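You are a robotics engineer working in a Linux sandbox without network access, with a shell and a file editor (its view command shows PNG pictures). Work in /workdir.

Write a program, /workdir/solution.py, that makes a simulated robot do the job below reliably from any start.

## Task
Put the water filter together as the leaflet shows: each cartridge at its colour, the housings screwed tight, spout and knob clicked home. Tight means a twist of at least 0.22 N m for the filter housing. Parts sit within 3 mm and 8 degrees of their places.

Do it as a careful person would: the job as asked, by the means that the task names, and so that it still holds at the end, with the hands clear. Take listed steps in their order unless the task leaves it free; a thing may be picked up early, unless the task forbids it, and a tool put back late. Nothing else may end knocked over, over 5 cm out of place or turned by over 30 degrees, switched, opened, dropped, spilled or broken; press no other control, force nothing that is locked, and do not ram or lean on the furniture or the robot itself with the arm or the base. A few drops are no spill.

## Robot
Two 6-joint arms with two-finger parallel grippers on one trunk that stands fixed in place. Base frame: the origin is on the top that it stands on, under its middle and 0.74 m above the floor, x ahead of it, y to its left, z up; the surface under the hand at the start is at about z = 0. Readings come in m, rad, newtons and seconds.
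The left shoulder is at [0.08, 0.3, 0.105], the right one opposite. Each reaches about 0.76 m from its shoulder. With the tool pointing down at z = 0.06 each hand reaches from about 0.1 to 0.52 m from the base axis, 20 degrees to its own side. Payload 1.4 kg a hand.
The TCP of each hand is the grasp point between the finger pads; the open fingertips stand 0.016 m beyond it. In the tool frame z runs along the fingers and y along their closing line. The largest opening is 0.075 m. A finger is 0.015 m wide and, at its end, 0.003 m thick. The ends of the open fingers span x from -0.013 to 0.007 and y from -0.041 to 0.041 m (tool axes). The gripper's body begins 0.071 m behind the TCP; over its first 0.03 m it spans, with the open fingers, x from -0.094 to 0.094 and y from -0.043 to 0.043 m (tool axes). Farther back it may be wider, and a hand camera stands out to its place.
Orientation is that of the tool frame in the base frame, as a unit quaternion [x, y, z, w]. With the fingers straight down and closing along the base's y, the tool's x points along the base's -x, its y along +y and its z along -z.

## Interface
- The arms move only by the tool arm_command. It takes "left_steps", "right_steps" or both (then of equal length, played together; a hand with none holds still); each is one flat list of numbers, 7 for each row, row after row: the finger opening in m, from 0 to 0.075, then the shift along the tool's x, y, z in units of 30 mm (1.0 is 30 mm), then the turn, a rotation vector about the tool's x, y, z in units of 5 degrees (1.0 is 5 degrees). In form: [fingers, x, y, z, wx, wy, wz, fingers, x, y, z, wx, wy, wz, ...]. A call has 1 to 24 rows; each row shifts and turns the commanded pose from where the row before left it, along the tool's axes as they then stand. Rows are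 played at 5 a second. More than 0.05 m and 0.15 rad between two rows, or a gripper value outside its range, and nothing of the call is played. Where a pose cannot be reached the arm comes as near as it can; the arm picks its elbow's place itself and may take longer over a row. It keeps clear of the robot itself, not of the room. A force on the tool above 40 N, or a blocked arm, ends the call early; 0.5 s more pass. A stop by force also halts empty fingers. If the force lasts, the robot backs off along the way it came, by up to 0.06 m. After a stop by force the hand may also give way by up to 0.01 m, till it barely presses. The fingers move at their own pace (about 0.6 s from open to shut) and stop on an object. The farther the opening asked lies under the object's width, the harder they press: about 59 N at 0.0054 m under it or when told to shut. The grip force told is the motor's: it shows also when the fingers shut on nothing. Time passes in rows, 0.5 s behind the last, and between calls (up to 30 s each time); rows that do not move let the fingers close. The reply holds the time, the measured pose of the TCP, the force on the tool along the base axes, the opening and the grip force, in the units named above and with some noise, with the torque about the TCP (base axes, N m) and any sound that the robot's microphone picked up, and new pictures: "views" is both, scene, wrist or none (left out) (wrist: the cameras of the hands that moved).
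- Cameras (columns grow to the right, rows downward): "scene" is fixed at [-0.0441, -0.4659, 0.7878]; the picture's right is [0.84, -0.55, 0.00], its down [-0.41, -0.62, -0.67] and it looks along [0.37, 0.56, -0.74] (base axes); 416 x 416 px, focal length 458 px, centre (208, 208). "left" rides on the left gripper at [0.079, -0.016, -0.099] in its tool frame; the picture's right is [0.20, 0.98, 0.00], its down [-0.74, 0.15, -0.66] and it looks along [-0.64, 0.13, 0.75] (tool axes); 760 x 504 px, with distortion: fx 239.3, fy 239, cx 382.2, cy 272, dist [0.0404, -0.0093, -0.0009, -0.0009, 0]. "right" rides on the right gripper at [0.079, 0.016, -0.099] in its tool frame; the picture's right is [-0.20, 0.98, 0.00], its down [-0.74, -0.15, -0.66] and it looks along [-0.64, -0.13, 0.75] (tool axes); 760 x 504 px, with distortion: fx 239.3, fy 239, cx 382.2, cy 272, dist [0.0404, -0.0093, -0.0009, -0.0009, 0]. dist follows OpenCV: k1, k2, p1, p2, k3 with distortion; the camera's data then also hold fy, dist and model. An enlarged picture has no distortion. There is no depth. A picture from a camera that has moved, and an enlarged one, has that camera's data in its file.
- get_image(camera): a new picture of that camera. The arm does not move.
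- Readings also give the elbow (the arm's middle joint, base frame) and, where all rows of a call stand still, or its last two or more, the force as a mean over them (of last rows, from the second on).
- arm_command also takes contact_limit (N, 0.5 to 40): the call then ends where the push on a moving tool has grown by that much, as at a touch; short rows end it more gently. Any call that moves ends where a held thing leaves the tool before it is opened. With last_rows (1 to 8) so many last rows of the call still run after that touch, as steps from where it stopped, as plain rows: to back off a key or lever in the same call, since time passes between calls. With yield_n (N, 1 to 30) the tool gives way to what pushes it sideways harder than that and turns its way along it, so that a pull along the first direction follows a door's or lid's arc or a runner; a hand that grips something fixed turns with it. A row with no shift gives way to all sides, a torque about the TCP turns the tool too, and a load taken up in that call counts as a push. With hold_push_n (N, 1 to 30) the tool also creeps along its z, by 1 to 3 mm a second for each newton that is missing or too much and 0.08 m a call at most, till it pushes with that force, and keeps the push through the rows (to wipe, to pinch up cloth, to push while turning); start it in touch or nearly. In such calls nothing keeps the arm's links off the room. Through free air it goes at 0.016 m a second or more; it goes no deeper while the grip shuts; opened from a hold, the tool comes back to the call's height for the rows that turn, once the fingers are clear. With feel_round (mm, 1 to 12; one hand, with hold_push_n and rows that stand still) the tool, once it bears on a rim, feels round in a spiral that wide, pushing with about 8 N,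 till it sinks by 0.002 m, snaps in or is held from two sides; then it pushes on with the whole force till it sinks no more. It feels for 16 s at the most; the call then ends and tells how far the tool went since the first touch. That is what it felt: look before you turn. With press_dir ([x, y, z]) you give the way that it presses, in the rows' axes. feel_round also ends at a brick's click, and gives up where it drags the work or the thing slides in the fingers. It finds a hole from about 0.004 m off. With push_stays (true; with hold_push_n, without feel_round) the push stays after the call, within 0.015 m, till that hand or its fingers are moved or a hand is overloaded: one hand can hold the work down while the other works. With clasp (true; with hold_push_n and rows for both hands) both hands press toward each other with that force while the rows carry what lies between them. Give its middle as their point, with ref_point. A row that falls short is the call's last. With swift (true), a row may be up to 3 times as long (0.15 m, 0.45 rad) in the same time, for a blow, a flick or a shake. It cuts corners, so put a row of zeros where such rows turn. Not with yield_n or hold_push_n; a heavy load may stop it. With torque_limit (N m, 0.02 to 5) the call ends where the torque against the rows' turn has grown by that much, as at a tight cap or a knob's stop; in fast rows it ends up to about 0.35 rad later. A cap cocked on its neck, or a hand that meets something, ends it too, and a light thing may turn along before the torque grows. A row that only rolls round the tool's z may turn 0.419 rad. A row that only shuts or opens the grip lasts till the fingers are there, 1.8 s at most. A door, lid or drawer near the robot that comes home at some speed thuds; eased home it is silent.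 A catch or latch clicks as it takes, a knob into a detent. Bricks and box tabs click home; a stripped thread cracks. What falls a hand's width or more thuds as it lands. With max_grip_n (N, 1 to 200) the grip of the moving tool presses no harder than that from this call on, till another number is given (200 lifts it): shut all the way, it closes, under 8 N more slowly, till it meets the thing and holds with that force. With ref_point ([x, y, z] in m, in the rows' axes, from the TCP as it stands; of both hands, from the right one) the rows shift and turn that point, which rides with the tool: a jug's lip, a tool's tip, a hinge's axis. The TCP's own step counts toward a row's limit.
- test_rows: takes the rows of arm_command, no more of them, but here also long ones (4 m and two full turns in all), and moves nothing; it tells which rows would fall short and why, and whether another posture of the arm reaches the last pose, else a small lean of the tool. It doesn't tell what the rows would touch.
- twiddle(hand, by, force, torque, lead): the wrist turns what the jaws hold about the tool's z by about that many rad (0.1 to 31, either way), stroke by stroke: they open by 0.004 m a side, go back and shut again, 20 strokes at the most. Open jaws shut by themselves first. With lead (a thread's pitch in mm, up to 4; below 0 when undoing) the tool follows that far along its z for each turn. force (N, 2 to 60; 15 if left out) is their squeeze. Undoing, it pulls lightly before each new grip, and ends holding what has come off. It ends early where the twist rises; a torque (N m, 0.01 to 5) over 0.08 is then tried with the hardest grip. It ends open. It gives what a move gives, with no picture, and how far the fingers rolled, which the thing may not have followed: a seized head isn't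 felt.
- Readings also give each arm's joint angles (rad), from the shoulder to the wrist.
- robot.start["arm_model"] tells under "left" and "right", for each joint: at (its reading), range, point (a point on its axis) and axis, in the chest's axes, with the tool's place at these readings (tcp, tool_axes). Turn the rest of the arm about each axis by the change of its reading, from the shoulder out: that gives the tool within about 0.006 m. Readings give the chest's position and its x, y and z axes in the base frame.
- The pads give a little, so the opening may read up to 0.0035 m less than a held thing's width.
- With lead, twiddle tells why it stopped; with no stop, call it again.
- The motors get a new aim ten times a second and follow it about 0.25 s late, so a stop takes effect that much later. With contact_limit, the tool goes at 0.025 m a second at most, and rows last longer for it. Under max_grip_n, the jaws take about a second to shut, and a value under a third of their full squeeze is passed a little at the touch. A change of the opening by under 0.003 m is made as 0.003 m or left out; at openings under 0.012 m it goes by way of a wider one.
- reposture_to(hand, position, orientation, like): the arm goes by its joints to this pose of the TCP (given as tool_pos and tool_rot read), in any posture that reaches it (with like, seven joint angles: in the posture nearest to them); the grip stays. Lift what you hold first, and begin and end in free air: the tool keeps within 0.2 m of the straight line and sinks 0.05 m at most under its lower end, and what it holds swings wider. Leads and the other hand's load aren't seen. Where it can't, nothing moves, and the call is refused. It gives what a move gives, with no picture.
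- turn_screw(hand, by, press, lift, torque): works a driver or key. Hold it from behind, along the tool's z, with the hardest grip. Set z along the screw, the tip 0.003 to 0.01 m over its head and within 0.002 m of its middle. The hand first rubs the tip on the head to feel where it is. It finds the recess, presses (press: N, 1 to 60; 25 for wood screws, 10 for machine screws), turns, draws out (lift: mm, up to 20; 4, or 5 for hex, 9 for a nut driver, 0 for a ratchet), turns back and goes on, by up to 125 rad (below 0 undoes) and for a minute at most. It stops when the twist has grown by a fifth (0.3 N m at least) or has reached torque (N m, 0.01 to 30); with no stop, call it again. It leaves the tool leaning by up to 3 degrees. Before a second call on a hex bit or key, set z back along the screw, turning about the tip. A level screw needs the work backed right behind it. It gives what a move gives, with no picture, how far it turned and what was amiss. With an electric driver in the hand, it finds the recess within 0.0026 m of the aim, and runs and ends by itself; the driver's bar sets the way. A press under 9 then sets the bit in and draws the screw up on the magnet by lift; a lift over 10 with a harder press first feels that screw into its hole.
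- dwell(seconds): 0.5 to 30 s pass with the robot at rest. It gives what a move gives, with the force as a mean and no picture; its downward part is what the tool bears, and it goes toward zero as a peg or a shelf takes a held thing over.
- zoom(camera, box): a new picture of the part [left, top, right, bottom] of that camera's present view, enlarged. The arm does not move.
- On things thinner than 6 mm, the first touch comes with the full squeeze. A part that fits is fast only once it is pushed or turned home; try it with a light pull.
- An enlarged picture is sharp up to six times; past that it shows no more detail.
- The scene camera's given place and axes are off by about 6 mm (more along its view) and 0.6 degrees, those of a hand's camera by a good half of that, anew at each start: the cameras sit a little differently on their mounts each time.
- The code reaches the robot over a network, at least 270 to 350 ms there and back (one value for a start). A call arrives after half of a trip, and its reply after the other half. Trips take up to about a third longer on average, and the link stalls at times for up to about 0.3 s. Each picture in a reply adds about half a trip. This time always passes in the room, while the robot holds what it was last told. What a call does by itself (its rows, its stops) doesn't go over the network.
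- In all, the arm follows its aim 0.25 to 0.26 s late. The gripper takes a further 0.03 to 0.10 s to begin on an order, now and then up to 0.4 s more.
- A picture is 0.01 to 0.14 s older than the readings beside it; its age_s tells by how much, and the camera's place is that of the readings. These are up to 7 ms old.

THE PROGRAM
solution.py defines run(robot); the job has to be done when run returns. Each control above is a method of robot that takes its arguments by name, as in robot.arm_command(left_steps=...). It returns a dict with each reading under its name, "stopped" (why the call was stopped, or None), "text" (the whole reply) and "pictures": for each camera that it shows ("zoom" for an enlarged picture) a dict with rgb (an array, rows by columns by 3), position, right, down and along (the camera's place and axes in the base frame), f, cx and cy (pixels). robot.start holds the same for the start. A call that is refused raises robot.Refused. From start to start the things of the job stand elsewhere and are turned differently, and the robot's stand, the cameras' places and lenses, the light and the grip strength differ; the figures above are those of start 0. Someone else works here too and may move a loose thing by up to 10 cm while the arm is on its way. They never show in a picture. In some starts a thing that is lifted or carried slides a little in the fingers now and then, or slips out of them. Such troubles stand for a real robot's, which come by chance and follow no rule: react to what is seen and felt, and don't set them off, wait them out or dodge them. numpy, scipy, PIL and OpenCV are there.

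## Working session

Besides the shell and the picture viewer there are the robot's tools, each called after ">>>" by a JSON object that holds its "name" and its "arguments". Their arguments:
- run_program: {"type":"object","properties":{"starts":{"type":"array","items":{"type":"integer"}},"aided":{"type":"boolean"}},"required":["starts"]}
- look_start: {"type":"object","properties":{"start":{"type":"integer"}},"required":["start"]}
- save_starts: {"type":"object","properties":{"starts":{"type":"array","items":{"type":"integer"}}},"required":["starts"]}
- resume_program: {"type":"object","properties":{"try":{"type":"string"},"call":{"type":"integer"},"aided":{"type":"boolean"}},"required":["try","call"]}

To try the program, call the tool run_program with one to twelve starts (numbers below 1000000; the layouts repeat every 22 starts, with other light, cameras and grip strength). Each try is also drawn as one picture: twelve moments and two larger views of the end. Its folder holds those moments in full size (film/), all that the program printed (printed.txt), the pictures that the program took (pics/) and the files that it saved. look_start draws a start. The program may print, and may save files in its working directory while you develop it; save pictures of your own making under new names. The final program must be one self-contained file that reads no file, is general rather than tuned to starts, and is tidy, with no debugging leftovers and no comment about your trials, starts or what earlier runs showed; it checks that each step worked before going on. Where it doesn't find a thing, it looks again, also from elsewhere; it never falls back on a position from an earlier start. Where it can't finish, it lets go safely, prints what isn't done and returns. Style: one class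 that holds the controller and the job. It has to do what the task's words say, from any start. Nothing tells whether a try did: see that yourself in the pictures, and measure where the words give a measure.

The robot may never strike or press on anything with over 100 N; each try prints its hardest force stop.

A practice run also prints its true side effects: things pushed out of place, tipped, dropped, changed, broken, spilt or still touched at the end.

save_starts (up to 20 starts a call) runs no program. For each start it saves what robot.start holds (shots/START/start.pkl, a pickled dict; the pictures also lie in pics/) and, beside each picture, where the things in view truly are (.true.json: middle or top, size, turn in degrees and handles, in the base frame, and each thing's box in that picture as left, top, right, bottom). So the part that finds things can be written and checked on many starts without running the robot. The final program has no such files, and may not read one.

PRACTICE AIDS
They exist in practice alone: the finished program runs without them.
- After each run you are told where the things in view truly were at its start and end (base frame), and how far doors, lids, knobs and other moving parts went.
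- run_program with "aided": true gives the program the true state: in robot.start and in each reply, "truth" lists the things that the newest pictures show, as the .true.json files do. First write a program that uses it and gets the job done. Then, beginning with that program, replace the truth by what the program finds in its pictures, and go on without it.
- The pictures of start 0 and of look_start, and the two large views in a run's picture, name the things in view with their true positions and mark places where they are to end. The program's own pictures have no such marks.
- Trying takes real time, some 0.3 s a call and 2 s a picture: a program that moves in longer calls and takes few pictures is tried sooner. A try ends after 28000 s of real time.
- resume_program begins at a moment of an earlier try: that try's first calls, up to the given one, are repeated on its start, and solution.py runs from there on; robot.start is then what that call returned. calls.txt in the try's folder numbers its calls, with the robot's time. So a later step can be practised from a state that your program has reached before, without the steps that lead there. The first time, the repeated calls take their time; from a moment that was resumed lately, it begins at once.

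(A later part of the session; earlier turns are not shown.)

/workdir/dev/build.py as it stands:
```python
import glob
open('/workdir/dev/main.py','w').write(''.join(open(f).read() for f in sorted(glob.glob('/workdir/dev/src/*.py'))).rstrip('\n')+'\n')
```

```bash
cd /workdir/dev; cat src/72_parts.py src/80_plan.py
```

```text
    # ------------------------------------------------------------ finding the parts

    def lost(self):
        return [part for part in self.parts if part.pose is None]

    def covered(self, part):
        return distance(middle_of(part.kind, part.pose), self.part_solids(part)) < -0.01

    def likes(self, part, views):
        """Where the views show the part's colour, but for where other things explain that."""
        explained = [solid for other in self.parts if part.colour in (other.colour, 'chrome') and other is not part
                     and other.pose is not None for solid in placed(other.pose, other.kind.solids)]
        explained += {'black': RAILS, 'chrome': RAILS + [BASE, LEAFLET]}.get(part.colour, [])
        return [likeness(view, part.colour, explained) for view in views]

    def hiding(self, part):
        """What may hide this part. A housing's clear wall and a seal's hole hide nothing worth the name."""
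        return [BASE] + FITTINGS[:6:2] * (part.kind is SEAL) \
            + [solid for other in self.parts if other.pose is not None and other is not part and other.kind is not SEAL
               and not (part.kind is HOUSING and norm(other.pose[:2, 3] - part.pose[:2, 3]) < 0.01)
               for solid in placed(other.pose, other.kind.solids)]

    def edges_seen(self, part, pose, views):
        """The part's edges in each view. From as near as a held part is seen, shading outweighs its colour."""
        solids, held = self.hiding(part), any(arm.held is part for arm in self.arms)
        edges = [moved(pose, part_edges(part, apply(inverse(pose), view.pose[None, :3, 3])[0])) for view in views]
        for rows in edges if held else ():
            rows[:, 9:] = ANY
        return [(view, rows[in_sight(view, rows[:, :3], solids)]) for view, rows in zip(views, edges)]

    def measure(self, part, views, pivot, spread, tries=0):
        """Fits the part to the views; its pose may be off by about the spread along and about the pivot's axes."""
        kind, axes, spread = part.kind, pivot[:3, :3], np.array(spread)
        root = np.block([[axes, np.cross(axes.T, part.pose[:3, 3] - pivot[:3, 3]).T], [0 * axes, axes]]) * spread
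        starts = [part.pose, *nudged(part.pose, self.random.normal(size=(tries, 6)) @ root.T)]
        by_colour = kind is not SPOUT or middle_of(kind, part.pose)[2] < 0.03      # chrome stands out only on the board
        if by_colour:
            likes = self.likes(part, views)
            starts.append(best_near(kind, part.pose, pivot, spread, views, likes, self.random))
        fits = [fit_pose(start, part.pose, root @ root.T, lambda pose, _: self.edges_seen(part, pose, views),
                         (8, 5, 3, 2, 2)[tries == 0:]) for start in starts]
        fit = max(fits, key=lambda fit: fit.support)
        fit.score, fit.telling = len(views) * (2 * fit.share - 0.6), len(views) * 0.6
        if by_colour:
            fit.score, fit.telling = np.ravel(match(kind, fit.pose[None], views, likes, self.hiding(part)))
        fit.sound = fit.good >= 10 and fit.share > 0.35 and fit.score >= (1.25 - 2 * fit.share) * fit.telling
        return fit

    def best_heading(self, part, place, views):
        """The spout standing at this place, turned so that it explains the most edges."""
        poses = frame(place, turn(Z, WAYS) @ turn(Y, 0.06))
        traces = [[trace(view, edges, 2) for view, edges in self.edges_seen(part, pose, views) if len(edges)] for pose in poses]
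        return poses[np.argmax([sum(np.sum(found & (abs(off) < 1.5)) for off, _, found in t) for t in traces])]

    def guesses(self, part, views):
        """The most likely poses of a lost part: the best standing one, the best lying one and the best seat."""
        kind, likes = part.kind, self.likes(part, views)
        poses = likely_poses(kind, views, likes)
        poses = poses[distance(middle_of(kind, poses), [BASE] + self.part_solids(part)) > 0.4 * min(kind.radius, kind.length)]
        seats = np.array([step.seat if kind is HOUSING else step.home for step in self.steps if step.kind is kind])
        groups = [poses[poses[:, 2, 2] > 0.5], poses[poses[:, 2, 2] < 0.5]] + [seats] * (kind is not SPOUT)
        best = [group[np.argmax(match(kind, group, views, likes)[0])] for group in groups if len(group)]
        return best + [self.best_heading(part, place, views) for place in (HOLDER, seats[0, :3, 3]) if kind is SPOUT]

    def locate_lost(self, views):
        """Seeks the lost parts in these views."""
        for part in self.lost():
            kind, fits = part.kind, []
            spread = [min(kind.radius / 5, 0.003 + kind.length / 40)] * 3 + [0.12] * 3
            for part.pose in self.guesses(part, views):
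                fit = self.measure(part, views, frame(middle_of(kind, part.pose)), spread)
                resting = at_rest(kind, fit.pose)
                fit.worth = fit.score * (0.5 + fit.share) * (1 if resting is None else 1.2)
                fit.pose = fit.pose if resting is None else resting
                fits.append(fit)
            best = max(fits, key=lambda fit: fit.worth)
            part.last_place = middle_of(kind, best.pose) if best.sound and best.score > 0.4 else part.last_place
            part.pose = best.pose if best.sound and best.score > 1.1 else None
            part.vote = float(kind is KNOB and best.pose[2, 2] > 0.9)
            if part.pose is not None:
                self.tell_ends(part, views)

    def tell_ends(self, part, views):
        """Turns the part's frame so that its open end is the lower one, as far as the views tell."""
        if part.kind is HOUSING or part.kind is KNOB:
            part.vote += sum(end_vote(part, view, self.hiding(part)) for view in views)
            if part.vote < 0:
                part.pose, part.vote = flipped(part.kind, part.pose), -part.vote
        else:
            part.vote = math.inf

    def lose(self, part):
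        part.last_place, part.pose = middle_of(part.kind, part.pose) * [1, 1, 0] + 0.03 * Z, None
        for step in self.steps:
            step.part = None if step.part is part else step.part

    def look_at(self, target, earlier, liking=lambda directions: 0):
        """A clear view of the target from a free hand, from another direction than the earlier views."""
        solids = [s for s in self.part_solids() + self.robot_feet() + [BASE] if distance(target, [s]) > 0.005]
        known, choices = [unit(view.pose[:3, 3] - target) for view in earlier], []
        for arm in self.arms:
            other, (q, cameras) = self.other(arm), self.vantages(arm, target, 0.18, 0.4)
            directions = unit(cameras[:, :3, 3] - target)
            news = np.min([norm(directions - direction) for direction in known] + [np.full(len(q), 0.7)], 0)
            trouble = 0.15 * (effort(q, arm.q) + effort(other.q, self.rest(other))) + 9 * (arm.held is not None)
            merits = news + liking(directions) + 0.5 * directions[:, 2] - hidden(target, cameras[:, :3, 3], solids) - trouble
            choices += [(merit, arm, goal) for merit, goal in zip(merits, q)]
        if not choices:
            return self.look_scene()
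        _, arm, goal = max(choices, key=lambda choice: choice[0])
        self.park(self.other(arm))
        self.travel(arm, goal)
        return self.look(arm)

    def search(self, wanted):
        """Looks for lost parts where they were last or seem to be and, for the wanted kind, all over the table."""
        views, targets = [self.look_scene()], [ORIGIN]
        self.check_places(views[0])
        spots = table_spots(0.1) + 0.03 * Z
        spots = spots[distance(spots, self.robot_feet() + self.part_solids()) > 0.01]
        while self.lost() and len(views) < 24:
            hints = [part.last_place for part in self.lost()
                     if part.last_place is not None and np.sum(norm(targets - part.last_place) < 0.06) < 3]
            seen = sum(in_sight(view, spots, self.part_solids()) * (norm(spots - view.pose[:3, 3]) < 0.55) + 0.0
                       + (norm(spots - target) < 0.12) for view, target in zip(views, targets))
            if not hints and (seen.min() >= 2 or all(part.kind is not wanted for part in self.lost())):
                break
            targets.append(hints[0] if hints else spots[np.argmin(seen + 3 * norm(spots - targets[-1]) + 9 * (seen >= 2))])
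            views.append(self.look_at(targets[-1], views))
            self.locate_lost(views)
        for part in self.lost():
            part.last_place = None

    def make_sure_of_ends(self, part):
        views = []
        while part.vote < 0.9 and len(views) < 3:
            middle, axis = middle_of(part.kind, part.pose), part.pose[:3, 2]
            views.append(self.look_at(middle, views, lambda directions: -4 * abs(abs(directions @ axis) - 0.78)))
            self.confirm(part, views[-1])
            self.tell_ends(part, views[-1:])

    def check_places(self, view):
        """Counts as lost the tall parts that the view fails to show at their places. Tells whether all are there."""
        about = grid(*[(0, -0.007, 0.007)] * 3)
        missing = []
        for part in self.parts:
            if part.kind in (CARTRIDGE, HOUSING) and part.pose is not None and not part.fast and not self.covered(part):
                score, telling = match(part.kind, shifted(part.pose, about), [view], self.likes(part, [view]), self.hiding(part))
                missing += [part] * bool(np.all((telling > 0.4) & (score < -0.4 * telling)))
        for part in missing:
            self.lose(part)
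        return not missing

    def confirm(self, part, *views):
        """Measures a resting part anew."""
        if not self.check_places(views[-1]):
            raise RuntimeError('something has been moved')
        if part.kind is SPOUT and part.pose[2, 2] > 0.9:
            turning = 0.02 if len(views) == 1 else 0.15
            fit = self.measure(part, views, frame(part.pose[:3, 3]), [0.001, 0.001, 0.002, 0.03, 0.03, turning], 16)
        else:
            turning = 0.1 if abs(part.pose[2, 2]) < 0.7 else 0.001
            fit = self.measure(part, views, frame(middle_of(part.kind, part.pose)), [0.005, 0.005, 0.0025, 0.015, 0.015, turning])
        if not fit.sound:
            self.lose(part)
            raise RuntimeError(f'the {part.kind.name} is not where it was')
        part.pose = fit.pose

    # ------------------------------------------------------------ planning a carry

    def handling(self, arm, part, pose, grips):
        """How well the arm can take or leave the part at this pose with each grip: from 0 to 1."""
        kind, tools = part.kind, pose @ grips
        poses = np.stack([shifted(tools, share * lift_off(kind, pose) * Z) for share in (0, 0.35, 1)]
                         + [backed(tools, by) for by in (0.018, BACK_OFF)], -3)
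        return self.merit(arm, part, poses, kind.width + 0.016)

    def merit(self, arm, part, poses, opening):
        """How well the tool gets through each row of poses, by room to move, clearance and ease of the wrist.

        Postures like those in which the present step has had a setback count less.
        """
        needs_must = arm.held is part or part.awkward > 0
        q, room = readings_for(arm, poses)
        room = np.minimum(room, 1.7 + needs_must - abs(q[..., 0])).min(-1)
        merit, able = np.zeros(room.shape), room > (0.02 if needs_must else 0.05)
        if able.any():
            solids = self.obstacles(arm, part, self.rest(self.other(arm)))
            gap = self.clearance(arm, q[able], solids, hand_balls(arm.side, opening)).min(-1)
            gap += 0.0035 * (part.kind is SEAL)             # so thin that the fingertips may touch what it lies on
            strain = np.mean(q[able][..., 4] ** 2 + 0.3 * q[able][..., 5] ** 2, -1)
            fair = (0.4 + 0.6 * np.minimum(room[able] / 0.2, 1)) * (0.5 + 0.5 * np.minimum(gap / 0.01, 1))
            for failed in arm.failed_at:
                fair *= np.clip(effort(q[able], failed).min(-1) / 0.6, 0.15, 1)
            makeshift = np.interp(gap, (-0.005, 0.0012), (0, 0.005)) * needs_must
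            merit[able] = np.where(gap > 0.0012, 1, makeshift) * fair / (1 + 0.15 * strain)
        return merit

    def free_spots(self, kind, reach, count):
        """Level spots with this much room round them: some that both arms reach well, some for each arm."""
        spots = grid(np.arange(-0.24, 0.22, 0.012), np.arange(-0.45, 0.45, 0.012), [0])
        floors = floor_under(spots[:, None] + (reach + 0.006) * spokes(8))
        spots[:, 2] = floors[:, 0]
        room = distance(spots + 0.012 * Z, [BASE, LEAFLET] + FITTINGS + self.robot_feet() + self.part_solids()) - reach
        usable = (np.ptp(floors, axis=1) == 0) & (room > 0.02)
        spots, room = spots[usable], np.minimum(room[usable], 0.06)
        awkward = [abs(norm(spots - arm.foot[:3, 3]) - 0.3) for arm in self.arms]
        chosen = []
        for cost in [np.max(awkward, 0)] * (2 * count) + awkward * count:
            crowded = sum(norm(spots - spot) < 0.05 for spot in chosen)
            chosen += [spots[np.argmin(crowded + 0.4 * cost - room + 0.03 * norm(spots))]] if len(spots) else []
        return chosen

    def places(self, part, seat, grips, thoroughness):
        """Where the part can be left: its seat, then spots to stand it on, then to lay it on.

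        Each has its merits for both arms and all grips, and the value of the best way on to the seat.
        The spout cannot stand; it may go into its socket pointing aside.
        """
        kind, poses = part.kind, [seat]
        if thoroughness > 0 and kind is SPOUT:
            poses += [seat @ frame(ORIGIN, turn(Z, side * angle)) for angle in (0.5, 1, 1.5) for side in (1, -1)]
        elif thoroughness > 0:
            poses += [frame(spot) for spot in self.free_spots(kind, kind.radius, 2)]
        if thoroughness > 1 and kind is not SPOUT and kind is not SEAL:
            poses += [posed(kind, spot + kind.radius * Z, turn(Z, k * math.pi / 2) @ turn(Y, math.pi / 2))
                      for spot in self.free_spots(kind, kind.length / 2, 1) for k in range(4)]
        final = np.array([near(pose, seat, 1e-6) for pose in poses])
        merits = np.array([[self.handling(arm, part, pose, grips).max(-1) for arm in self.arms] for pose in poses])
        merits[final] *= seating_quality(kind, grips[:, 0])
        carries = np.max(merits[:, None] * merits[None], (2, 3))
        values = final * np.exp(-norm(np.array(poses)[:, :3, 0] - seat[:3, 0]))
        for _ in range(3):
            values = np.where(final, values, 0.7 * np.max(carries * values, 1))
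        return [Record(pose=pose, final=f, merits=m, value=v) for pose, f, m, v in zip(poses, final, merits, values)]

    def plan(self, part, seat):
        """The arm and the grip to take the part with, and the places to choose from then. None if there is no way."""
        kind, grips, resting = part.kind, grips_on(part), at_rest(part.kind, part.pose)
        part.pose = part.pose if resting is None else resting
        axis = part.pose[:3, 2]
        if kind is not SPOUT and abs(axis[2]) < 0.95:
            level = unit(np.cross(Z, axis))
            part.pose = frame(part.pose[:3, 3], np.c_[np.cross(level, axis), level, axis])
        ends = [part.pose] + [flipped(kind, part.pose)] * (kind is CARTRIDGE or kind is SEAL)
        takes = np.array([[self.handling(arm, part, pose, grips) for arm in self.arms] for pose in ends])
        lever = norm(np.cross(grips[:, 0, :3, 3] - kind.length / 2 * Z, part.pose[2, :3]))
        takes *= 1 - 3 * lever[:, None] * (kind is not SEAL)
        for thoroughness, enough in enumerate((0.3, 0.04, 0.004 * (part.awkward < 2)) if takes.any() else ()):
            places = self.places(part, seat, grips, thoroughness)
            values = takes * np.max([place.merits * place.value for place in places], 0)[..., None]
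            if values.max() > enough:
                end, arm, grip, way = np.unravel_index(values.argmax(), values.shape)
                part.pose = ends[end]
                return self.arms[arm], grips[grip, way], places
        return None

    def choose_place(self, arm, places):
        """The best of these places for the part as it is held now, turned as suits the arm; or None."""
        kind, best, most = arm.held.kind, None, 0
        turns = frame(ORIGIN, turn(Z, WAYS[:1] if kind is SPOUT else WAYS))
        for place in places:
            values = self.handling(arm, arm.held, place.pose, turns @ inverse(arm.in_hand)) * (place.value + 1e-6)
            values *= seating_quality(kind, inverse(arm.in_hand)) if place.final else 1
            if values.max() > most:
                best, most = Record(pose=place.pose @ turns[values.argmax()], final=place.final), values.max()
        return best
```

```bash
cd /workdir/dev; cat src/90_job.py
```

```text
    # ------------------------------------------------------------ handling

    def slip_round(self, arm, part, tool, back):
        """Advances the open fingers to this pose from so far behind it."""
        arm.way_out = backed(tool, back)
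        self.settle(arm, arm.way_out, 0.004)
        self.straight(arm, backed(tool, 0.022))
        self.straight(arm, tool, 0.005, touching=True)
        off = (inverse(tool) @ tool_pose(arm))[:3, 3]
        if off[2] < -0.006 or norm(off) > 0.009:
            raise RuntimeError(f'the fingers met something on their way to the {part.kind.name}')

    def grasp(self, arm, part, grip):
        """Grips the part after a close look at it. Tells whether it still lay as planned."""
        kind, planned = part.kind, part.pose @ grip
        self.park(self.other(arm))
        arm.opening = kind.width + 0.016
        self.travel(arm, readings_for(arm, backed(planned))[0])
        self.confirm(part, self.look(arm))
        if norm(step_between(planned, part.pose @ grip) * ([1] * 3 + [0.06] * 3)) > 0.008:
            return False
        self.slip_round(arm, part, part.pose @ grip, BACK_OFF)
        self.settle(arm, part.pose @ grip)
        if abs(self.grip(arm, 0, kind.squeeze, 6) - kind.width) > 0.003:
            raise RuntimeError(f'the fingers missed the {kind.name}')
        tool = tool_pose(arm)
        arm.held, arm.in_hand = part, inverse(tool) @ part.pose
        arm.in_hand[1, 3] -= (arm.in_hand @ grip)[1, 3]
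        arm.way_out = shifted(tool, lift_off(kind, part.pose) * Z)
        return True

    def inspect(self, arm):
        """Measures how the part sits between the fingers: as before, slid down, or slid and turned in any way."""
        view, part, fits = self.look(arm), arm.held, []
        across = view.tool[:3, 1]
        up = unit(Z - across * across[2])
        pivot = frame(view.tool[:3, 3], np.c_[np.cross(across, up), across, up])
        for aside, down, turned, tries, rarity in ((0.001, 0.001, 0.03, 0, 0), (0.001, 0.007, 0.04, 8, 8),
                                                   (0.006, 0.006, 0.18, 16, 14), (0.012, 0.012, 0.4, 60, 24)):
            if rarity < 20 or max(fit.share for fit in fits) < 0.6:
                aside, down = np.maximum((aside, down), 0.004 * (part.kind is KNOB))     # so small that it is hard to range
                spread = [aside, 0.0007, down, 0.02, turned, 0.02 + turned * (part.kind is SPOUT)]
                fits.append(self.measure(part, [view], pivot, spread, tries))
                fits[-1].support -= rarity
        arm.in_hand = inverse(view.tool) @ max(fits, key=lambda fit: fit.support).pose
        self.follow_hand(arm)

    def withdraw(self, arm):
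        way_out, arm.way_out = arm.way_out, None
        if way_out is not None:
            self.straight(arm, way_out, 0.006)

    def let_go(self, arm):
        part, arm.held = arm.held, None
        self.grip(arm, arm.width + (0.009 if part.kind is SEAL else 0.016))
        arm.slack = np.array([-FRICTION, FRICTION])
        arm.way_out = backed(tool_pose(arm))
        self.withdraw(arm)

    def lower(self, arm, pose, height):
        """Brings the held part to this height over the pose."""
        goal = shifted(pose, height * Z) @ inverse(arm.in_hand)
        self.straight(arm, goal, 0.006, touching=True)
        if arm.held.pose[2, 3] > pose[2, 3] + height + 0.007:
            raise RuntimeError(f'the {arm.held.kind.name} met something on its way down')
        self.settle(arm, goal, point=arm.in_hand[:3, 3])

    def press(self, arm, pose, force):
        """Pushes the held part straight down onto the pose, by aiming each joint past it as its softness asks."""
        tool = shifted(pose, (arm.held.pose[2, 3] - pose[2, 3] - 0.001) * Z) @ inverse(arm.in_hand)
        frames = true_links(arm)[:6]
        axes = (frames[:, :3, :3] @ JOINT_AXES[:, :, None])[..., 0]
        wind = dot(np.cross(axes, middle_of(arm.held.kind, pose) - frames[:, :3, 3]), -force * Z) / STIFFNESS
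        return self.aim_at(arm, readings_for(arm, tool)[0] + wind + FRICTION * np.tanh(wind / FRICTION))

    def aim_at(self, arm, aim):
        rows = np.linspace(arm.aim, aim, int(effort(aim, arm.aim) / 0.025) + 2)
        return self.send(arm, np.vstack([rows[1:], aim]))

    def touch_down(self, arm, pose):
        """Lets the held part down till it bears lightly. Tells whether it has then come near the pose."""
        self.straight(arm, shifted(pose, 0.002 * Z) @ inverse(arm.in_hand), 0.004, touching=True)
        self.press(arm, pose, 2.5)
        return arm.held.pose[2, 3] < pose[2, 3] + (0.0055 if arm.held.kind is KNOB else 0.008)

    def set_down(self, arm, pose):
        self.lower(arm, pose, 0.008)
        self.touch_down(arm, pose)
        self.aim_at(arm, arm.q)
        part = arm.held
        self.let_go(arm)
        part.pose = pose

    def find_seat(self, arm, seat):
        """Feels round for the seat till the held part sinks onto it."""
        kind = arm.held.kind
        for offset in np.vstack([ORIGIN, 0.0018 * spokes(5), -0.0032 * spokes(7)]):
            if offset.any():
                self.lower(arm, shifted(seat, offset), arm.held.pose[2, 3] - seat[2, 3] + 0.003)
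            if self.touch_down(arm, shifted(seat, offset)):
                return
        raise RuntimeError(f'the {kind.name} does not go onto its seat')

    def click_home(self, arm, seat):
        """Pushes ever harder till the held part clicks, and once more for good measure."""
        part = arm.held
        for force in (7, 12, 16, 19, 22, 25, 28, 31, 34):
            part.fast = self.clicked
            if not self.press(arm, seat, force) or part.fast or part.pose[2, 3] < seat[2, 3] - 0.012:
                break
        part.fast = self.clicked

    def insert(self, arm, seat):
        """Sets the held part on its seat; a seal is dropped over its neck."""
        part, kind = arm.held, arm.held.kind
        self.clicked = False
        for height in kind.stops:
            if height != kind.stops[0]:
                self.inspect(arm)
            self.lower(arm, seat, height)
        if kind is SEAL:
            self.let_go(arm)
            part.pose = frame((*seat[:2, 3], BASE_TOP + 0.008), seat[:3, :3])
            return
        self.find_seat(arm, seat)
        if kind is KNOB:
            self.click_home(arm, seat)
        self.aim_at(arm, arm.q)
        self.let_go(arm)
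        part.turned, part.fast = 0, self.clicked and kind in (KNOB, SPOUT)
        self.check_seat(part, seat, self.look(arm))

    def point_spout(self, part, home):
        """Turns the spout in its socket toward where it has to point. Once it does, pushes it home."""
        views = []
        for _ in range(2):
            views.append(self.look_at(apply(part.pose, SPOUT_LINE)[12], views))
        self.confirm(part, *views)
        part.awkward, grips = 0, grips_on(part)[:, 0]
        wrong = step_between(home, part.pose)[5]
        goals = home @ frame(ORIGIN, turn(Z, wrong * np.array([0, 0.3, 0.6])))
        tools = np.stack(np.broadcast_arrays(part.pose @ grips, goals[:, None] @ grips), -3)
        tools = np.concatenate([tools, backed(tools, 0.018), backed(tools)], -3)
        merits = np.array([self.merit(arm, part, tools, 0.024) for arm in self.arms])
        merits *= seating_quality(SPOUT, grips) * np.array([1, 0.1, 0.05])[:, None]
        if not merits.any():
            raise RuntimeError('no room to turn the spout')
        side, goal, grip = np.unravel_index(merits.argmax(), merits.shape)
        arm, self.clicked = self.arms[side], False
        if self.grasp(arm, part, grips[grip]):
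            self.lower(arm, goals[goal], part.pose[2, 3] - home[2, 3])
            if goal == 0:
                self.click_home(arm, home)
                self.aim_at(arm, arm.q)
            self.let_go(arm)
            self.check_seat(part, shifted(goals[goal], 0 if part.fast else SNAP * Z), self.look(arm))

    def bring_over(self, arm, pose):
        """Carries the held part over the pose, high enough to allow for a slide. Tells whether it can go down there."""
        part = arm.held
        overs = shifted(pose, (lift_off(part.kind, pose) + np.array([[0.025], [0.012], [0]])) * Z)
        q, room = readings_for(arm, overs @ inverse(arm.in_hand))
        highest = np.argmax(np.minimum(room, 0.08))
        self.travel(arm, q[highest])
        self.inspect(arm)
        arm.way_out = overs[-1] @ inverse(arm.in_hand)
        if near(part.pose, overs[highest], 0.02, 0.2) and self.handling(arm, part, pose, inverse(arm.in_hand)[None]):
            return True
        arm.way_out = None
        return False

    def deliver(self, arm, places):
        """Carries the held part to its seat or, failing that, to where it can be taken in a better grip."""
        self.withdraw(arm)
        self.inspect(arm)
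        for _ in range(4):
            place = self.choose_place(arm, places)
            if place is not None and self.bring_over(arm, place.pose):
                return (self.insert if place.final else self.set_down)(arm, place.pose)
        raise RuntimeError(f'there is no place for the {arm.held.kind.name}')

    def check_seat(self, part, expected, *views):
        """Measures how a part sits on the base. If that is not as expected, it looks again from elsewhere."""
        lean, views, found = 0.05 if part.kind in (SEAL, SPOUT) else 0.015, list(views), None
        for count in range(3):
            part.pose = expected
            if count == len(views):
                views.append(self.look_at(middle_of(part.kind, expected), views))
            fit = self.measure(part, views[-1:], expected, [0.0007, 0.0007, 0.004, lean, lean, 0.1], 4)
            found = fit.pose if fit.sound else found
            if fit.sound and near(fit.pose, expected, 0.002, 0.2):
                break
        if found is not None:
            part.pose = found
        elif not part.fast:
            self.lose(part)

    def tamp(self, part, home):
        """Presses a seal down its neck with a fingertip on each side."""
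        axes = turn(Z, WAYS) @ tool_axes(0, np.radians([0, 10, 20]))[:, None]
        tools = (home @ frame(0.002 * Z, axes) @ frame((-0.0015, 0, -0.016))).reshape(-1, 4, 4)
        poses = np.stack([shifted(tools, height * Z) for height in (0, 0.02, 0.05)], 1)
        merits = [self.merit(arm, part, poses, 0.048) / (3 + effort(readings_for(arm, tools)[0], arm.q)) for arm in self.arms]
        if not np.any(merits):
            raise RuntimeError('no room to press the seal down')
        side, best = np.unravel_index(np.argmax(merits * self.random.uniform(0.8, 1, len(tools))), np.shape(merits))
        arm, (low, close, high) = self.arms[side], poses[best]
        self.park(self.other(arm))
        arm.opening = 0.048
        self.travel(arm, readings_for(arm, high)[0])
        self.look(arm)
        arm.way_out = high
        self.straight(arm, close)
        self.settle(arm, close)
        self.straight(arm, low, 0.004, touching=True)
        self.withdraw(arm)
        self.check_seat(part, home, self.look(arm))
        part.fast = near(part.pose, home, 0.002, 0.2)

    # ------------------------------------------------------------ screwing

    def best_stroke(self, part, seat):
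        """An arm and the tool's poses, in the seat's frame, along the longest good clockwise stroke."""
        axes = turn(Z, -WAYS) @ tool_axes(0, np.radians([12, 18, 25, 35, 45]))[:, None]
        grips = frame(0.099 * Z, axes) @ frame(0.004 * X)
        tools, best, most = seat @ grips, None, 0
        for arm in self.arms:
            merits = self.merit(arm, part, np.stack([tools, backed(tools, 0.012)], -3), 0.068)
            free = self.merit(arm, part, np.stack([backed(tools, 0.022), backed(tools, 0.035)], -3), 0.068) > 0
            for tilt, start, count in grid(range(len(grips)), range(24), range(3, 10)):
                ways = (start + np.arange(count)) % 24
                value = merits[tilt, ways].min() * (count - 1) / (1 + 0.15 * tilt) * free[tilt, ways].any()
                if value > most:
                    best, most = (arm, grips[tilt, ways], np.flatnonzero(free[tilt, ways])), value
        if best is None:
            raise RuntimeError('no room to turn the housing')
        return best

    def sweep(self, arm, tools, touching):
        """Swings the tool from the first of these poses through the others.

        Gives the twist that it then meets, or that of a tight housing if it was stopped.
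        """
        q = readings_for(arm, tools)[0]
        arrived = self.play(arm, readings_for(arm, tools[1:], np.sign(np.diff(q, axis=0)))[0], touching)
        return max(self.reply[f'{arm.name}_ft_torque'][2], -math.inf if arrived else 1.5 * TIGHT)

    def grip_housing(self, arm, tool, squeeze):
        self.settle(arm, tool, 0.001)
        if abs(self.grip(arm, 0, squeeze, 4) - HOUSING.width) > 0.003:
            raise RuntimeError('the fingers missed the housing')

    def stroke(self, arm, tools, squeeze, rise):
        """Grips the housing, turns it along these poses, lets go and comes back. Gives the twist that it took."""
        self.grip_housing(arm, tools[0], squeeze)
        twist = self.sweep(arm, subdivided(shifted(tools, np.linspace(ORIGIN, rise * Z, len(tools))), 2), True)
        self.grip(arm, 0.067)
        self.sweep(arm, subdivided(tools[::-1], 2), False)
        return twist

    def tighten(self, arm, tools, idle):
        """Turns the housing on bit by bit in a firm grip. Tells whether the twist rose well past that of a tight one."""
        self.grip_housing(arm, tools[0], 32)
        tools, tight = subdivided(tools, 12), False
        for count in range(2, len(tools) + 1):
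            if tight := self.sweep(arm, tools[count - 2:count], True) > idle + 2 * TIGHT:
                break
        self.aim_at(arm, arm.q)
        self.grip(arm, 0.067)
        self.sweep(arm, tools[count - 1::-1], False)
        return tight

    def screw_down(self, arm, part, tools):
        """Turns the housing till it is tight. The light grip is a clutch: it slips before the loose base can turn."""
        twists = []
        while part.turned < 4.6 and not part.fast:
            idle = min(np.median(twists or [0.08]), 0.2)
            twists.append(self.stroke(arm, tools, 11, -0.0015))
            part.turned += (len(tools) - 1) / len(WAYS)
            part.fast = twists[-1] > idle + 0.13 and self.tighten(arm, tools[:4], idle)

    def unscrew(self, arm, part, tools):
        self.sweep(arm, subdivided(tools, 2), False)
        for _ in range(math.ceil((min(part.turned, 3) + 0.5) * len(WAYS) / (len(tools) - 1))):
            self.stroke(arm, tools[::-1], 32 if part.fast else 15, 0.0015)
            part.fast = False
        part.turned = None
        self.sweep(arm, subdivided(tools[::-1], 2), False)

    def turn_housing(self, part, step, work):
        """Brings an open hand round the housing's cap, does the work there and takes the hand out again."""
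        arm, grips, entries = self.best_stroke(part, step.seat)
        tools, entry = step.seat @ grips, entries[0]
        self.park(self.other(arm))
        arm.opening = 0.068
        self.travel(arm, readings_for(arm, backed(tools[entry], 0.035))[0])
        self.look(arm)
        self.slip_round(arm, part, tools[entry], 0.035)
        if entry:
            self.sweep(arm, subdivided(tools[entry::-1], 2), False)
        arm.way_out = shifted(tools[0], 0.012 * Z)
        work(arm, part, tools)
        if entry:
            self.sweep(arm, subdivided(tools[:entry + 1], 2), False)
        arm.way_out = backed(tools[entry], 0.035)
        self.withdraw(arm)
        self.check_seat(part, step.home if part.fast else step.seat, self.look(arm))

    # ------------------------------------------------------------ the steps

    def advance(self, step):
        """Takes the next action toward this step."""
        if step.tries == 1:
            for arm in self.arms:
                arm.failed_at = []
        self.search(step.kind)
        if step is not self.next_step():
            return
        loose = [part for part in self.parts if part.kind is step.kind and part.colour == step.colour
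                 and part.pose is not None and not any(part is other.part for other in self.steps)]
        loose.sort(key=lambda part: norm(part.pose[:3, 3] - step.seat[:3, 3]))
        if loose and self.finish_step(step, loose[0]):
            return
        for awkward, part in product(range(3), sorted(loose, key=lambda part: part.attempts // 3)):
            part.awkward = awkward
            if not awkward:
                self.make_sure_of_ends(part)
            if plan := self.plan(part, step.seat):
                part.attempts += 1
                arm, grip, places = plan
                if self.grasp(arm, part, grip):
                    self.deliver(arm, places)
                return
        for part in loose:
            self.lose(part)
        raise RuntimeError(f'no {step.kind.name} can be ' + ('taken' if loose else 'found'))

    def finish_step(self, step, part):
        """Fastens a part that is on its seat, and counts the step as done once the part is home."""
        kind, home = step.kind, near(part.pose, step.home, 0.003)
        if part.fast and (home or kind is not HOUSING) or kind is CARTRIDGE and home:
            step.part = part
        elif kind is SEAL and near(part.pose, step.home, 0.016, 1):
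            self.tamp(part, step.home)
        elif kind is HOUSING and part.turned is not None and near(part.pose, step.home, THREAD + 0.004, 0.1):
            self.turn_housing(part, step, self.unscrew if part.fast or part.turned > 4.5 else self.screw_down)
        elif kind is SPOUT and near(part.pose, step.home, 0.012, 0.2):
            self.point_spout(part, step.home)
        else:
            return False
        return True

    def recover(self, step):
        """After a setback: backs the hands out, puts aside what they hold and sees to the bare cartridges."""
        for arm in self.arms:
            if arm.held is None and arm.opening == 0:
                self.grip(arm, arm.width + 0.016)
            self.withdraw(arm)
            if part := arm.held:
                part.vote = 0 if part.kind is HOUSING else part.vote
                self.deliver(arm, self.places(part, step.seat, grips_on(part), 2)[part.kind is not SPOUT:])
        for done in self.steps:
            if done.kind is CARTRIDGE and done.part is not None and not self.covered(done.part):
                self.check_seat(done.part, done.home)
                if done.part is not None and not near(done.part.pose, done.home, 0.003):
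                    done.part = None

    def next_step(self):
        return next((step for step in self.steps if step.part is None), None)

    def attempt(self, action, *arguments):
        try:
            action(*arguments)
            return True
        except (RuntimeError, self.robot.Refused) as setback:
            print(f'Setback: {setback}.')
            if self.last_goal is not None:
                arm, q = self.last_goal
                arm.failed_at.append(q)
            self.last_goal = None
            return False

    def leave(self, arm):
        """Lowers whatever the hand still holds till it bears, lets it go and takes the hand away."""
        while arm.held is not None:
            tool = tool_pose(arm)
            self.attempt(self.straight, arm, shifted(tool, -0.015 * Z), 0.004, True)
            if arm.held is not None and tool_pose(arm)[2, 3] > tool[2, 3] - 0.008:
                self.let_go(arm)
        self.park(arm)

    def run(self):
        if self.attempt(self.open_up) and any(self.attempt(self.prepare) for _ in range(3)):
            well = True
            while (step := self.next_step()) and step.tries < 24:
                step.tries += 1
                well = self.attempt(self.advance if well else self.recover, step)
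            if step is not None:
                self.attempt(self.recover, step)
        for arm in self.arms:
            self.attempt(self.leave, arm)
        undone = [f'{step.colour} {step.kind.name}' for step in self.steps if step.part is None]
        print('Not fitted: ' + ', '.join(undone) + '.' if undone else 'The filter is put together.')


def run(robot):
    FilterAssembly(robot).run()
```

```bash
cd /workdir/dev; cat w4.py; cat dbg.txt; cat mk.py; cat rp.py | head -120; ls /workdir; ls /workdir/tries 2>/dev/null | tail -20
```

```text
from rp import *
for d in ['043_start10','043_start19','044_start24','044_start39']:
    log=readlog(d);last=None;out={'left':[],'right':[]}
    for n in sorted(log):
        name,k,r=log[n]
        if 'time' in r and 'left_tool_pos' in r: last=r
        for hn,p in r.get('pictures',{}).items():
            if hn=='scene': continue
            a=new_arm(hn);v=new_view({**p,'rgb':np.zeros((8,8,3))})
            told=frame(last[hn+'_tool_pos'],Rotation.from_quat(last[hn+'_tool_rot']).as_matrix())
            out[hn].append(step_between(a.told_mount,inverse(told)@v.pose))
    for hn,o in out.items():
        o=np.array(o);print(d,hn,len(o),'first',mm(o[0]),'median',mm(np.median(o,0)),'mad',mm(1.48*np.median(abs(o-np.median(o,0)),0)))
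print({k:v for k,v in p.items() if k!='rgb'},[k for k in r])
print(log[0][2]['left_tool_rot'],log[5][2].get('left_tool_rot'),log[0][2]['text'][:1500])


# ================================================================ development harness
import pickle, time, os, functools
RESUME = None
DROPS = {}
import builtins, sys


def print(*a, **k):
    if os.getcwd().endswith('/dev'):
        return builtins.print(*a, **k)
    with open('trace.txt', 'a') as h:
        builtins.print(*a, file=h)
    if str(a[0]).startswith(('Not fitted', 'The filter is')):
        builtins.print(*a)


np.set_printoptions(precision=3, suppress=True, linewidth=170)
KINDS = {k.name: k for k in (SEAL, CARTRIDGE, HOUSING, KNOB, SPOUT)}
TRUE_NAMES = {'seal': 'seal', 'cartridge': 'cartridge', 'housing': 'filter housing', 'knob': 'knob', 'spout': 'filter spout'}


def mm(v):
    return (np.asarray(v) * 1000).round(1)


class Logged:
    drop = None

    def __init__(s, robot, n=0):
        s._r, s._f, s.start, s.Refused, s.n, s.last, s.truth = robot, open('log.pkl', 'wb'), robot.start, robot.Refused, n, robot.start, []
        s._put('start', {}, robot.start)

    def _put(s, name, k, r):
        r = dict(r)
        r['pictures'] = {c: {**p, 'rgb': cv2.imencode('.png', np.asarray(p['rgb']))[1]} for c, p in r.get('pictures', {}).items()}
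        pickle.dump((s.n, name, k, r), s._f)
        s._f.flush()

    def __getattr__(s, name):
        f = getattr(s._r, name)

        def call(**k):
            s.n += 1
            if name == 'arm_command' and s.drop is not None:
                key = [c for c in k if c.endswith('_steps')][0]
                rows = np.array(k[key]).reshape(-1, 7)
                at = int(s.drop[0] * (len(rows) - 1))
                rows[at:at + 3, 0] = s.drop[1]
                k[key], s.drop = np.vstack([rows, np.zeros((5, 7))])[:max(24, len(rows))].ravel().tolist(), None
            try:
                r = f(**k)
            except s.Refused as e:
                s.n -= 1
                raise
            s._put(name, k, r)
            s.last = r if 'time' in r else s.last
            if r.get('pictures'):
                s.truth = r.get('truth', [])
            odd = [l for l in r['text'].split('\n') if not l.startswith(('left_', 'right_', 'chest', 'time', 'stopped', 'left joints allow', 'right joints allow')) and name != 'get_image']
            if r.get('stopped') or odd:
                print(f'      #{s.n}', r.get('stopped') or '', *odd)
            return r
        return call


def pname(p):
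    return f'{p.colour} {p.kind.name}'


def pstr(p):
    return 'lost' if p.pose is None else f'{mm(p.pose[:3, 3])} ax {mm(p.pose[:3, 2]).round()}'


class Traced(FilterAssembly):
    base_true = None
    keep_states = True

    def say(s, *a):
        print(f'#{s.robot.n} {s.robot.last.get("time", 0):.0f}s', *a, flush=True)

    def versus(s, p):
        for t in s.robot.truth:
            if t['name'] == 'water filter base':
                s.base_true = frame(np.array(t['centre']) * [1, 1, 0], turn(Z, math.radians(t['yaw'] + 90)))
        T = [t for t in s.robot.truth if TRUE_NAMES[p.kind.name] in t['name'] and (p.kind is not HOUSING or 'seal' not in t['name'])]
        s.true = None
        if s.base_true is None or not T or p.pose is None:
            return ''
        mid = middle_of(p.kind, p.pose) + (0.029 * p.pose[:3, 0] + 0.0025 * p.pose[:3, 2] if p.kind is SPOUT else 0)
        P = apply(inverse(s.base_true), np.array([t['centre'] for t in T]))
        i = np.argmin(norm(P - mid))
        s.true = P[i]
        yaw = f'yaw {math.degrees(math.atan2(p.pose[1, 0], p.pose[0, 0])):.1f}/{T[i]["yaw"]} ' * (p.kind is SPOUT)
        return f'{yaw}ERR {mm(mid - P[i])} tilt {math.degrees(math.acos(np.clip(p.pose[2, 2], -1, 1))):.1f}/{T[i].get("tilt", 0)}'

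    def save(s):
        if s.keep_states:
            pickle.dump({k: v for k, v in vars(s).items() if k not in ('robot', 'reply')}, open(f'state{s.robot.n}.pkl', 'wb'))

    def load(s, path):
        vars(s).update(pickle.load(open(path, 'rb')), loaded=True)
        for p in s.parts + s.steps:
            p.kind = KINDS[p.kind.name]

    loaded = False

    def open_up(s):
        if not s.loaded:
            super().open_up()

    def prepare(s):
        if s.loaded:
            return
        super().prepare()
        s.say('prepared; station', mm(s.station[:3, 3]), [st.colour for st in s.steps[3:6]])
        for p in s.parts:
            print('    ', pname(p), pstr(p), 'vote', round(p.vote, 2), s.versus(p))

    def advance(s, step):
        s.save()
        s.say('=== step', [st is step for st in s.steps].index(True), pname(step), 'try', step.tries)
        return super().advance(step)

    def recover(s, step):
        s.say('=== recover')
        return super().recover(step)

    def play(s, arm, path, touching=False):
        s.depth = getattr(s, 'depth', 0) + 1
        if s.depth > 1:
            s.say('  RESYNC', arm.name, mm(tool_steps(np.array([arm.q, path[-1]]))[0]), s.reply[arm.name + '_force'])
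        try:
            return super().play(arm, path, touching)
        finally:
            s.depth -= 1

    def route(s, arm, goal, *a):
        r = super().route(arm, goal, *a)
        if r is not None and arm.held is not None and DROPS.get(arm.held.kind.name, 0) > 0:
            import random
            if random.random() < DROPS.get('p', 1):
                DROPS[arm.held.kind.name] -= 1
                s.robot.drop = random.uniform(0.15, 0.85), min(arm.width + 0.012, WIDEST)
                s.say('  TEST DROP', s.robot.drop)
        if r is None:
            print('      no route', a)
        return r

    def watch(s):
        known = vars(s).setdefault('known', [])
        for t in s.robot.truth:
            c = np.array(t['centre'])
            near = min(norm(c - s.robot.last[a.name + '_tool_pos']) for a in s.arms)
            if not any(n == t['name'] and norm(c - k) < 0.005 for n, k in known):
                if s.robot.n > 3 and sum(n == t['name'] for n, k in known) >= (3 if 'housing' in t['name'] else 1) and near > 0.11:
                    s.say('  TRUTH', t['name'], mm(c if s.base_true is None else apply(inverse(s.base_true), c[None])[0]), t.get('tilt'), t['yaw'])
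                if near > 0.11 or not any(a.held for a in s.arms):
                    known.append((t['name'], c))

    def look_scene(s):
        v = super().look_scene()
        v.n = s.robot.n
        s.watch()
        return v

    def inspect(s, arm):
        old, s.hush = arm.in_hand, []
        super().inspect(arm)
        F, s.hush = s.hush, None
        k = int(np.argmax([f.support for f in F]))
        print(f'        inspect H{k}', [round(f.support) for f in F], f'share {F[k].share:.2f} of {F[k].good / max(F[k].share, .01):.0f}', pstr(arm.held),
              'moved', mm(middle_of(arm.held.kind, arm.held.pose) - middle_of(arm.held.kind, tool_pose(arm) @ old)), s.versus(arm.held))

    def look(s, arm):
        v = super().look(arm)
        v.n = s.robot.n
        s.watch()
        s.say('  look', arm.name[0], v.fit.good, round(v.fit.share, 2), '' if v.fit.sound else 'UNS')
        return v

    def measure(s, part, views, *a, **k):
        old = part.pose
        f = super().measure(part, views, *a, **k)
        p = Record(kind=part.kind, pose=f.pose)
        if s.keep_states and not getattr(s, 'hush', None):
            lean = [Record(**{k: x for k, x in vars(v).items() if k not in ('image', 'colours', 'free', 'fit')}, free=cv2.imencode('.png', v.free)[1]) for v in views]
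            s.versus(p)
            with open('fits.meta', 'ab') as h:
                pickle.dump(Record(n=s.robot.n, kind=part.kind.name, colour=part.colour, views=lean, old=old, pose=f.pose, args=a, true=s.true,
                                   held=getattr(s, 'hush', None) is not None, hiding=s.hiding(part), sound=f.sound), h)
        if getattr(s, 'hush', None) is not None:
            s.hush.append(f)
            return f
        print(f'        measure {pname(part)} n{len(views)} good {f.good} share {f.share:.2f} score {f.score:.2f}/{f.telling:.2f}', '' if f.sound else 'UNSOUND',
              pstr(p), 'moved', mm(middle_of(part.kind, f.pose) - middle_of(part.kind, old)), s.versus(p))
        return f

    def lose(s, part):
        s.say('  LOST', pname(part), pstr(part))
        return super().lose(part)

    def grasp(s, arm, part, grip):
        s.say('take', pname(part), pstr(part), arm.name, 'AWKWARD' * part.awkward, f'tilt {math.degrees(math.atan2(-(grip[2, 0]), -grip[2, 2])):.0f} at {mm(grip[:3, 3])}')
        return super().grasp(arm, part, grip)

    def grip(s, arm, opening, *a, **k):
        w = super().grip(arm, opening, *a, **k)
        if opening == 0 and not getattr(s, 'quiet', False):
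            s.say('  shut', mm(w), s.reply[arm.name + '_finger_force'])
        return w

    def lower(s, arm, pose, height):
        try:
            return super().lower(arm, pose, height)
        finally:
            s.say('  lower', mm(height), pstr(arm.held) if arm.held else '')

    def press(s, arm, pose, force, *a, **k):
        r = super().press(arm, pose, force, *a, **k)
        s.say('  press', force, pstr(arm.held), s.reply[arm.name + '_force'], 'CLICK' * s.clicked)
        return r

    def set_down(s, arm, pose):
        s.say('set down at', mm(pose[:3, 3]), pose[:3, 2])
        return super().set_down(arm, pose)

    def best_stroke(s, *a):
        b = super().best_stroke(*a)
        s.say(f'screw {b[0].name} tilt {math.degrees(math.acos(-b[1][0, 2, 2])):.0f} x {15 * len(b[1]) - 15}')
        return b

    def stroke(s, arm, tools, squeeze, *a, **k):
        s.quiet = True
        t = super().stroke(arm, tools, squeeze, *a, **k)
        s.quiet = False
        s.say('  stroke', squeeze, len(tools), 'twist', t)
        return t

    def sweep(s, arm, tools, touching):
        t = super().sweep(arm, tools, touching)
        if touching and len(tools) == 2:
            print('        twist', t)
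        return t


def run(robot):
    job = Traced(Logged(robot, RESUME[1] if RESUME else 0))
    if RESUME:
        job.load(f'/workdir/runs/{RESUME[0]}/state{RESUME[1]}.pkl')
        job.note(robot.start)
    job.run()
    job.say('end; cpu', round(time.process_time()))
"""mk.py [try call]: solution.py = main + harness"""
import sys,os
exec(open('/workdir/dev/build.py').read())
d=open('/workdir/dev/dbg.txt').read();m=open('/workdir/dev/main.py').read()
open('/workdir/dev/traced.py','w').write(m+d)
if len(sys.argv)>2: d=d.replace('RESUME = None',f'RESUME = ({sys.argv[1]!r}, {sys.argv[2]})')
d=d.replace('DROPS = {}','DROPS = dict('+os.environ.get('DROPS','')+')')
open('/workdir/solution.py','w').write(m+d)
"""replay of a logged try"""
import sys,glob,re
sys.path.insert(0,'/workdir/dev')
exec(open('/workdir/dev/build.py').read())
open('/workdir/dev/traced.py','w').write(open('/workdir/dev/main.py').read()+open('/workdir/dev/dbg.txt').read())
from traced import *
import traced,tool
from tool import show,plate,side,mont
class Stop(Exception): pass
def readlog(d):
    out={}
    with open(f'/workdir/runs/{d}/log.pkl','rb') as f:
        while True:
            try: n,name,k,r=pickle.load(f)
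            except (EOFError,pickle.UnpicklingError): return out
            out[n]=(name,k,r)
def decoded(r): return {**r,'pictures':{c:{**p,'rgb':cv2.imdecode(p['rgb'],1)} for c,p in r.get('pictures',{}).items()}}
class Again:
    class Refused(Exception): pass
    def __init__(s,log,n,until): s.log,s.n,s.until,s.truth=log,n,until,[];s.start=s.last=decoded(log[min(log)][2])
    def __getattr__(s,name):
        def call(**k):
            if s.n>=s.until or s.n+1 not in s.log: raise Stop
            s.n+=1;nm,k0,r=s.log[s.n]
            if nm!=name: print('DIVERGED at',s.n,nm,name);raise Stop
            if 'refused' in r: raise s.Refused(r['refused'])
            r=decoded(r);s.last=r if 'time' in r else s.last
            if r['pictures']: s.truth=r.get('truth',[])
            return r
        return call
class Keep(Traced):
    keep_states=False
    def look(s,arm):
        v=super().look(arm);v.n=s.robot.n;v.arm=arm;s.views[s.robot.n]=v;return v
    def look_scene(s):
        v=super().look_scene();v.n=s.robot.n;s.views[s.robot.n]=v;return v
    def measure(s,part,views,*a,**k):
        old=part.pose;f=super().measure(part,views,*a,**k);s.fits.append(Record(n=s.robot.n,part=part,old=old,views=views,args=a,fit=f,hiding=s.hiding(part)));return f
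def job_at(d,until,since=None):
    """replays from the last saved state before `since` up to call `until`"""
    log=readlog(d);ns=sorted(int(re.findall(r'state(\d+)',f)[0]) for f in glob.glob(f'/workdir/runs/{d}/state*.pkl'))
    ns=[n for n in ns if n<=(until-1 if since is None else since)];n=ns[-1] if ns else 0
    j=Keep(Again(log,n,until));j.views={};j.fits=[]
    if ns:
        j.load(f'/workdir/runs/{d}/state{n}.pkl');j.reply=[decoded(log[k][2]) for k in range(n,min(log)-1,-1) if log[k][0]!='get_image' and 'refused' not in log[k][2]][0]
        next(st for st in j.steps if st.part is None).tries-=1
    try: j.run()
    except Stop: pass
    return j
def pe(part,v,pose=None):
    pose=part.pose if pose is None else pose
    return moved(pose,part_edges(part,apply(inverse(pose),v.pose[None,:3,3])[0]))
def crop(im,v,pts,k,pad=40):
    p=(project(v,pts)+.5)*k;lo=np.maximum(p.min(0)-pad*k,0).astype(int);hi=(p.max(0)+pad*k).astype(int);return im[lo[1]:hi[1],lo[0]:hi[0]]
def fitpic(j,f,k=3,vi=0,whole=False):
    v=f.views[vi];e=j.edges_seen(f.part,f.fit.pose,[v])[0][1];im=show(v,e,k,reach=2,rad=10)
    if not whole: im=crop(im,v,apply(f.fit.pose,f.part.kind.skin[:,:3]),k,25).copy()
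    cv2.putText(im,f'#{f.n}',(5,20),0,.7,(255,0,0),2);return im

def loadfits(kind=None,pat='*'):
    out=[x for f in sorted(glob.glob(f'/workdir/dev/fits/{pat}.pkl')) for x in pickle.load(open(f,'rb')) if kind in(None,x.kind)]
    for x in out: x.view.image=x.view.image.astype(np.float32);x.kind=KINDS[x.kind]
    return out
def xpic(x,pose=None,k=3,edges=True):
    pose=x.pose if pose is None else pose;v=x.view;e=pe(x,v,pose);e=e[in_sight(v,e[:,:3],x.hiding)]
    im=crop(show(v,e if edges else None,k,reach=2,rad=12),v,apply(pose,x.kind.skin[:,:3]),k,15).copy();cv2.putText(im,f'{x.d[4:]} {x.n}',(5,20),0,.7,(255,0,0),2);return im
def fitto(im,w,h):
    s=min(w/im.shape[1],h/im.shape[0]);return cv2.resize(im,None,fx=s,fy=s,interpolation=cv2.INTER_AREA if s<1 else cv2.INTER_CUBIC)

def loadmeta(kind=None,pat='*',held=None,where='/workdir/dev/fits/{}.meta'):
    for f in sorted(glob.glob(where.format(pat))):
        with open(f,'rb') as h:
            while True:
                try: x=pickle.load(h)
                except (EOFError,pickle.UnpicklingError): break
                if kind in(None,x.kind) and held in(None,x.held):
                    x.kind=KINDS[x.kind];v=x.view;v.image=cv2.GaussianBlur(cv2.imdecode(v.png,1).astype(np.float32),(0,0),.6);v.free=cv2.imdecode(v.free,0)
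                    if not hasattr(x,'d'): x.d=f.split('/')[-2]
                    yield x

def metas(d,kind=None,held=None):
    """fits of a run, with their pictures"""
    log=None
    with open(f'/workdir/runs/{d}/fits.meta','rb') as h:
        while True:
            try: x=pickle.load(h)
            except (EOFError,pickle.UnpicklingError): return
            if kind in(None,x.kind) and held in(None,x.held):
                log=log or readlog(d)
                x.kind=KINDS[x.kind];x.d=d
                for v in x.views:
                    pic=list(decoded(log[v.n][2])['pictures'].values())[0]
                    v.image=new_view(pic).image;v.free=cv2.imdecode(v.free,0);v.colours=colour_map(v)
                x.view=x.views[-1]
                yield x
dev
pics
runs
shots
solution.py
start0
```

```bash
cd /workdir/dev; python w4.py 2>&1 | cut -c1-400 | head -60; ls ../runs | tail -30; ls ../shots
```

```text
043_start10 left 85 first [ 0.1 -0.4 -0.2  0.9 -0.6 -0.2] median [ 0.  -0.4  0.2 -0.1 -0.5 -0.6] mad [0.5 0.3 0.2 0.9 1.  0.9]
043_start10 right 35 first [ 0.6 -0.2 -0.2 -1.  -0.3 -2.8] median [ 0.4  0.6 -0.2  0.2  0.1 -1. ] mad [0.4 0.5 0.4 1.1 1.  0.7]
043_start19 left 85 first [-0.2 -0.6  0.1  0.8 -2.8  1.6] median [-0.1 -0.3  0.4 -0.3 -1.4  1.3] mad [0.4 0.3 0.2 1.4 1.3 0.9]
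043_start19 right 27 first [ 1.1 -0.3 -0.   0.2 -0.7 -0.1] median [ 0.2  0.9 -0.2  1.8  0.2 -0.6] mad [0.6 0.4 0.3 1.7 1.6 0.9]
044_start24 left 87 first [ 0.7  0.   0.4 -1.2 -0.7  0. ] median [ 0.4 -0.4  0.1  0.3  0.  -0.9] mad [0.4 0.4 0.2 1.4 1.  0.7]
044_start24 right 42 first [ 0.   1.1 -0.2  2.   1.8 -1.6] median [-0.3  0.4  0.4 -0.6  0.4 -1. ] mad [0.4 0.5 0.3 1.5 0.7 0.8]
044_start39 left 36 first [-3.3  1.   3.9  0.2 -1.8 -1.1] median [-3.7  1.2  2.8  0.4 -5.9 -1.4] mad [0.7 0.1 1.3 0.6 8.2 0.3]
044_start39 right 8 first [-0.9 -0.4 -0.1  1.5  0.4 -2.1] median [ 0.3 -0.5 -0.6 -0.1 -0.5 -1.7] mad [0.9 0.5 0.5 0.8 1.1 0.5]
{'position': array([0.2004, 0.2468, 0.1934]), 'right': array([0.0466, 0.9988, 0.0154]), 'down': array([ 0.7212, -0.0443,  0.6912]), 'along': array([ 0.6911, -0.0211, -0.7225]), 'f': 239.3, 'cx': 382.2, 'cy': 272.0, 'fy': 239.0, 'dist': array([ 0.0404, -0.0093, -0.0009, -0.0009,  0.    ]), 'model': 'radial', 'age_s': 0.055} ['stopped', 'text', 'time', 'left_tool_pos', 'left_tool_rot', 'left_force',
[0.0, 1.0, -0.004, -0.004] [-0.306, 0.828, 0.167, 0.44] time: 0.0
left_tool_pos: [0.3966, 0.2954, 0.1213]
left_tool_rot: [0.0, 1.0, -0.004, -0.004]
left_force: [0.1, 0.2, 0.7]
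left_ft_torque: [0.01, -0.04, 0.04]
left_opening: 0.0749
left_finger_force: 0.1
left_joint angles: [0.009, 0.433, 0.0, 1.314, 1.401, 1.562, 0.009]
left_elbow: [0.1913, 0.299, 0.345]
right_tool_pos: [0.3951, -0.2957, 0.1246]
right_tool_rot: [0.0, 1.0, 0.004, -0.011]
right_force: [0.7, 0.2, -0.1]
right_ft_torque: [-0.02, 0.01, 0.03]
right_opening: 0.0749
right_finger_force: 0.0
right_joint angles: [0.009, 0.443, 0.0, 1.288, 1.433, 1.564, 0.009]
right_elbow: [0.193, -0.299, 0.3439]
chest position: [-0.0001, 0.0001, 0.105]
chest axes: [[1.0, 0.0, 0.0], [0.0, 1.0, 0.0], [0.0, 0.0, 1.0]]
035_start0
035_start1
035_start5
035_start7
035_start8
035_start9
036_start11
036_start12
036_start13
036_start14
036_start2
036_start9
037_start14
038_start14
039_start14
040_start14
041_start14
042_start14
043_start10
043_start15
043_start16
043_start17
043_start18
043_start19
044_start23
044_start24
044_start26
044_start28
044_start33
044_start39
0
1
10
11
12
13
14
15
16
17
18
19
2
3
4
5
6
7
8
9
```

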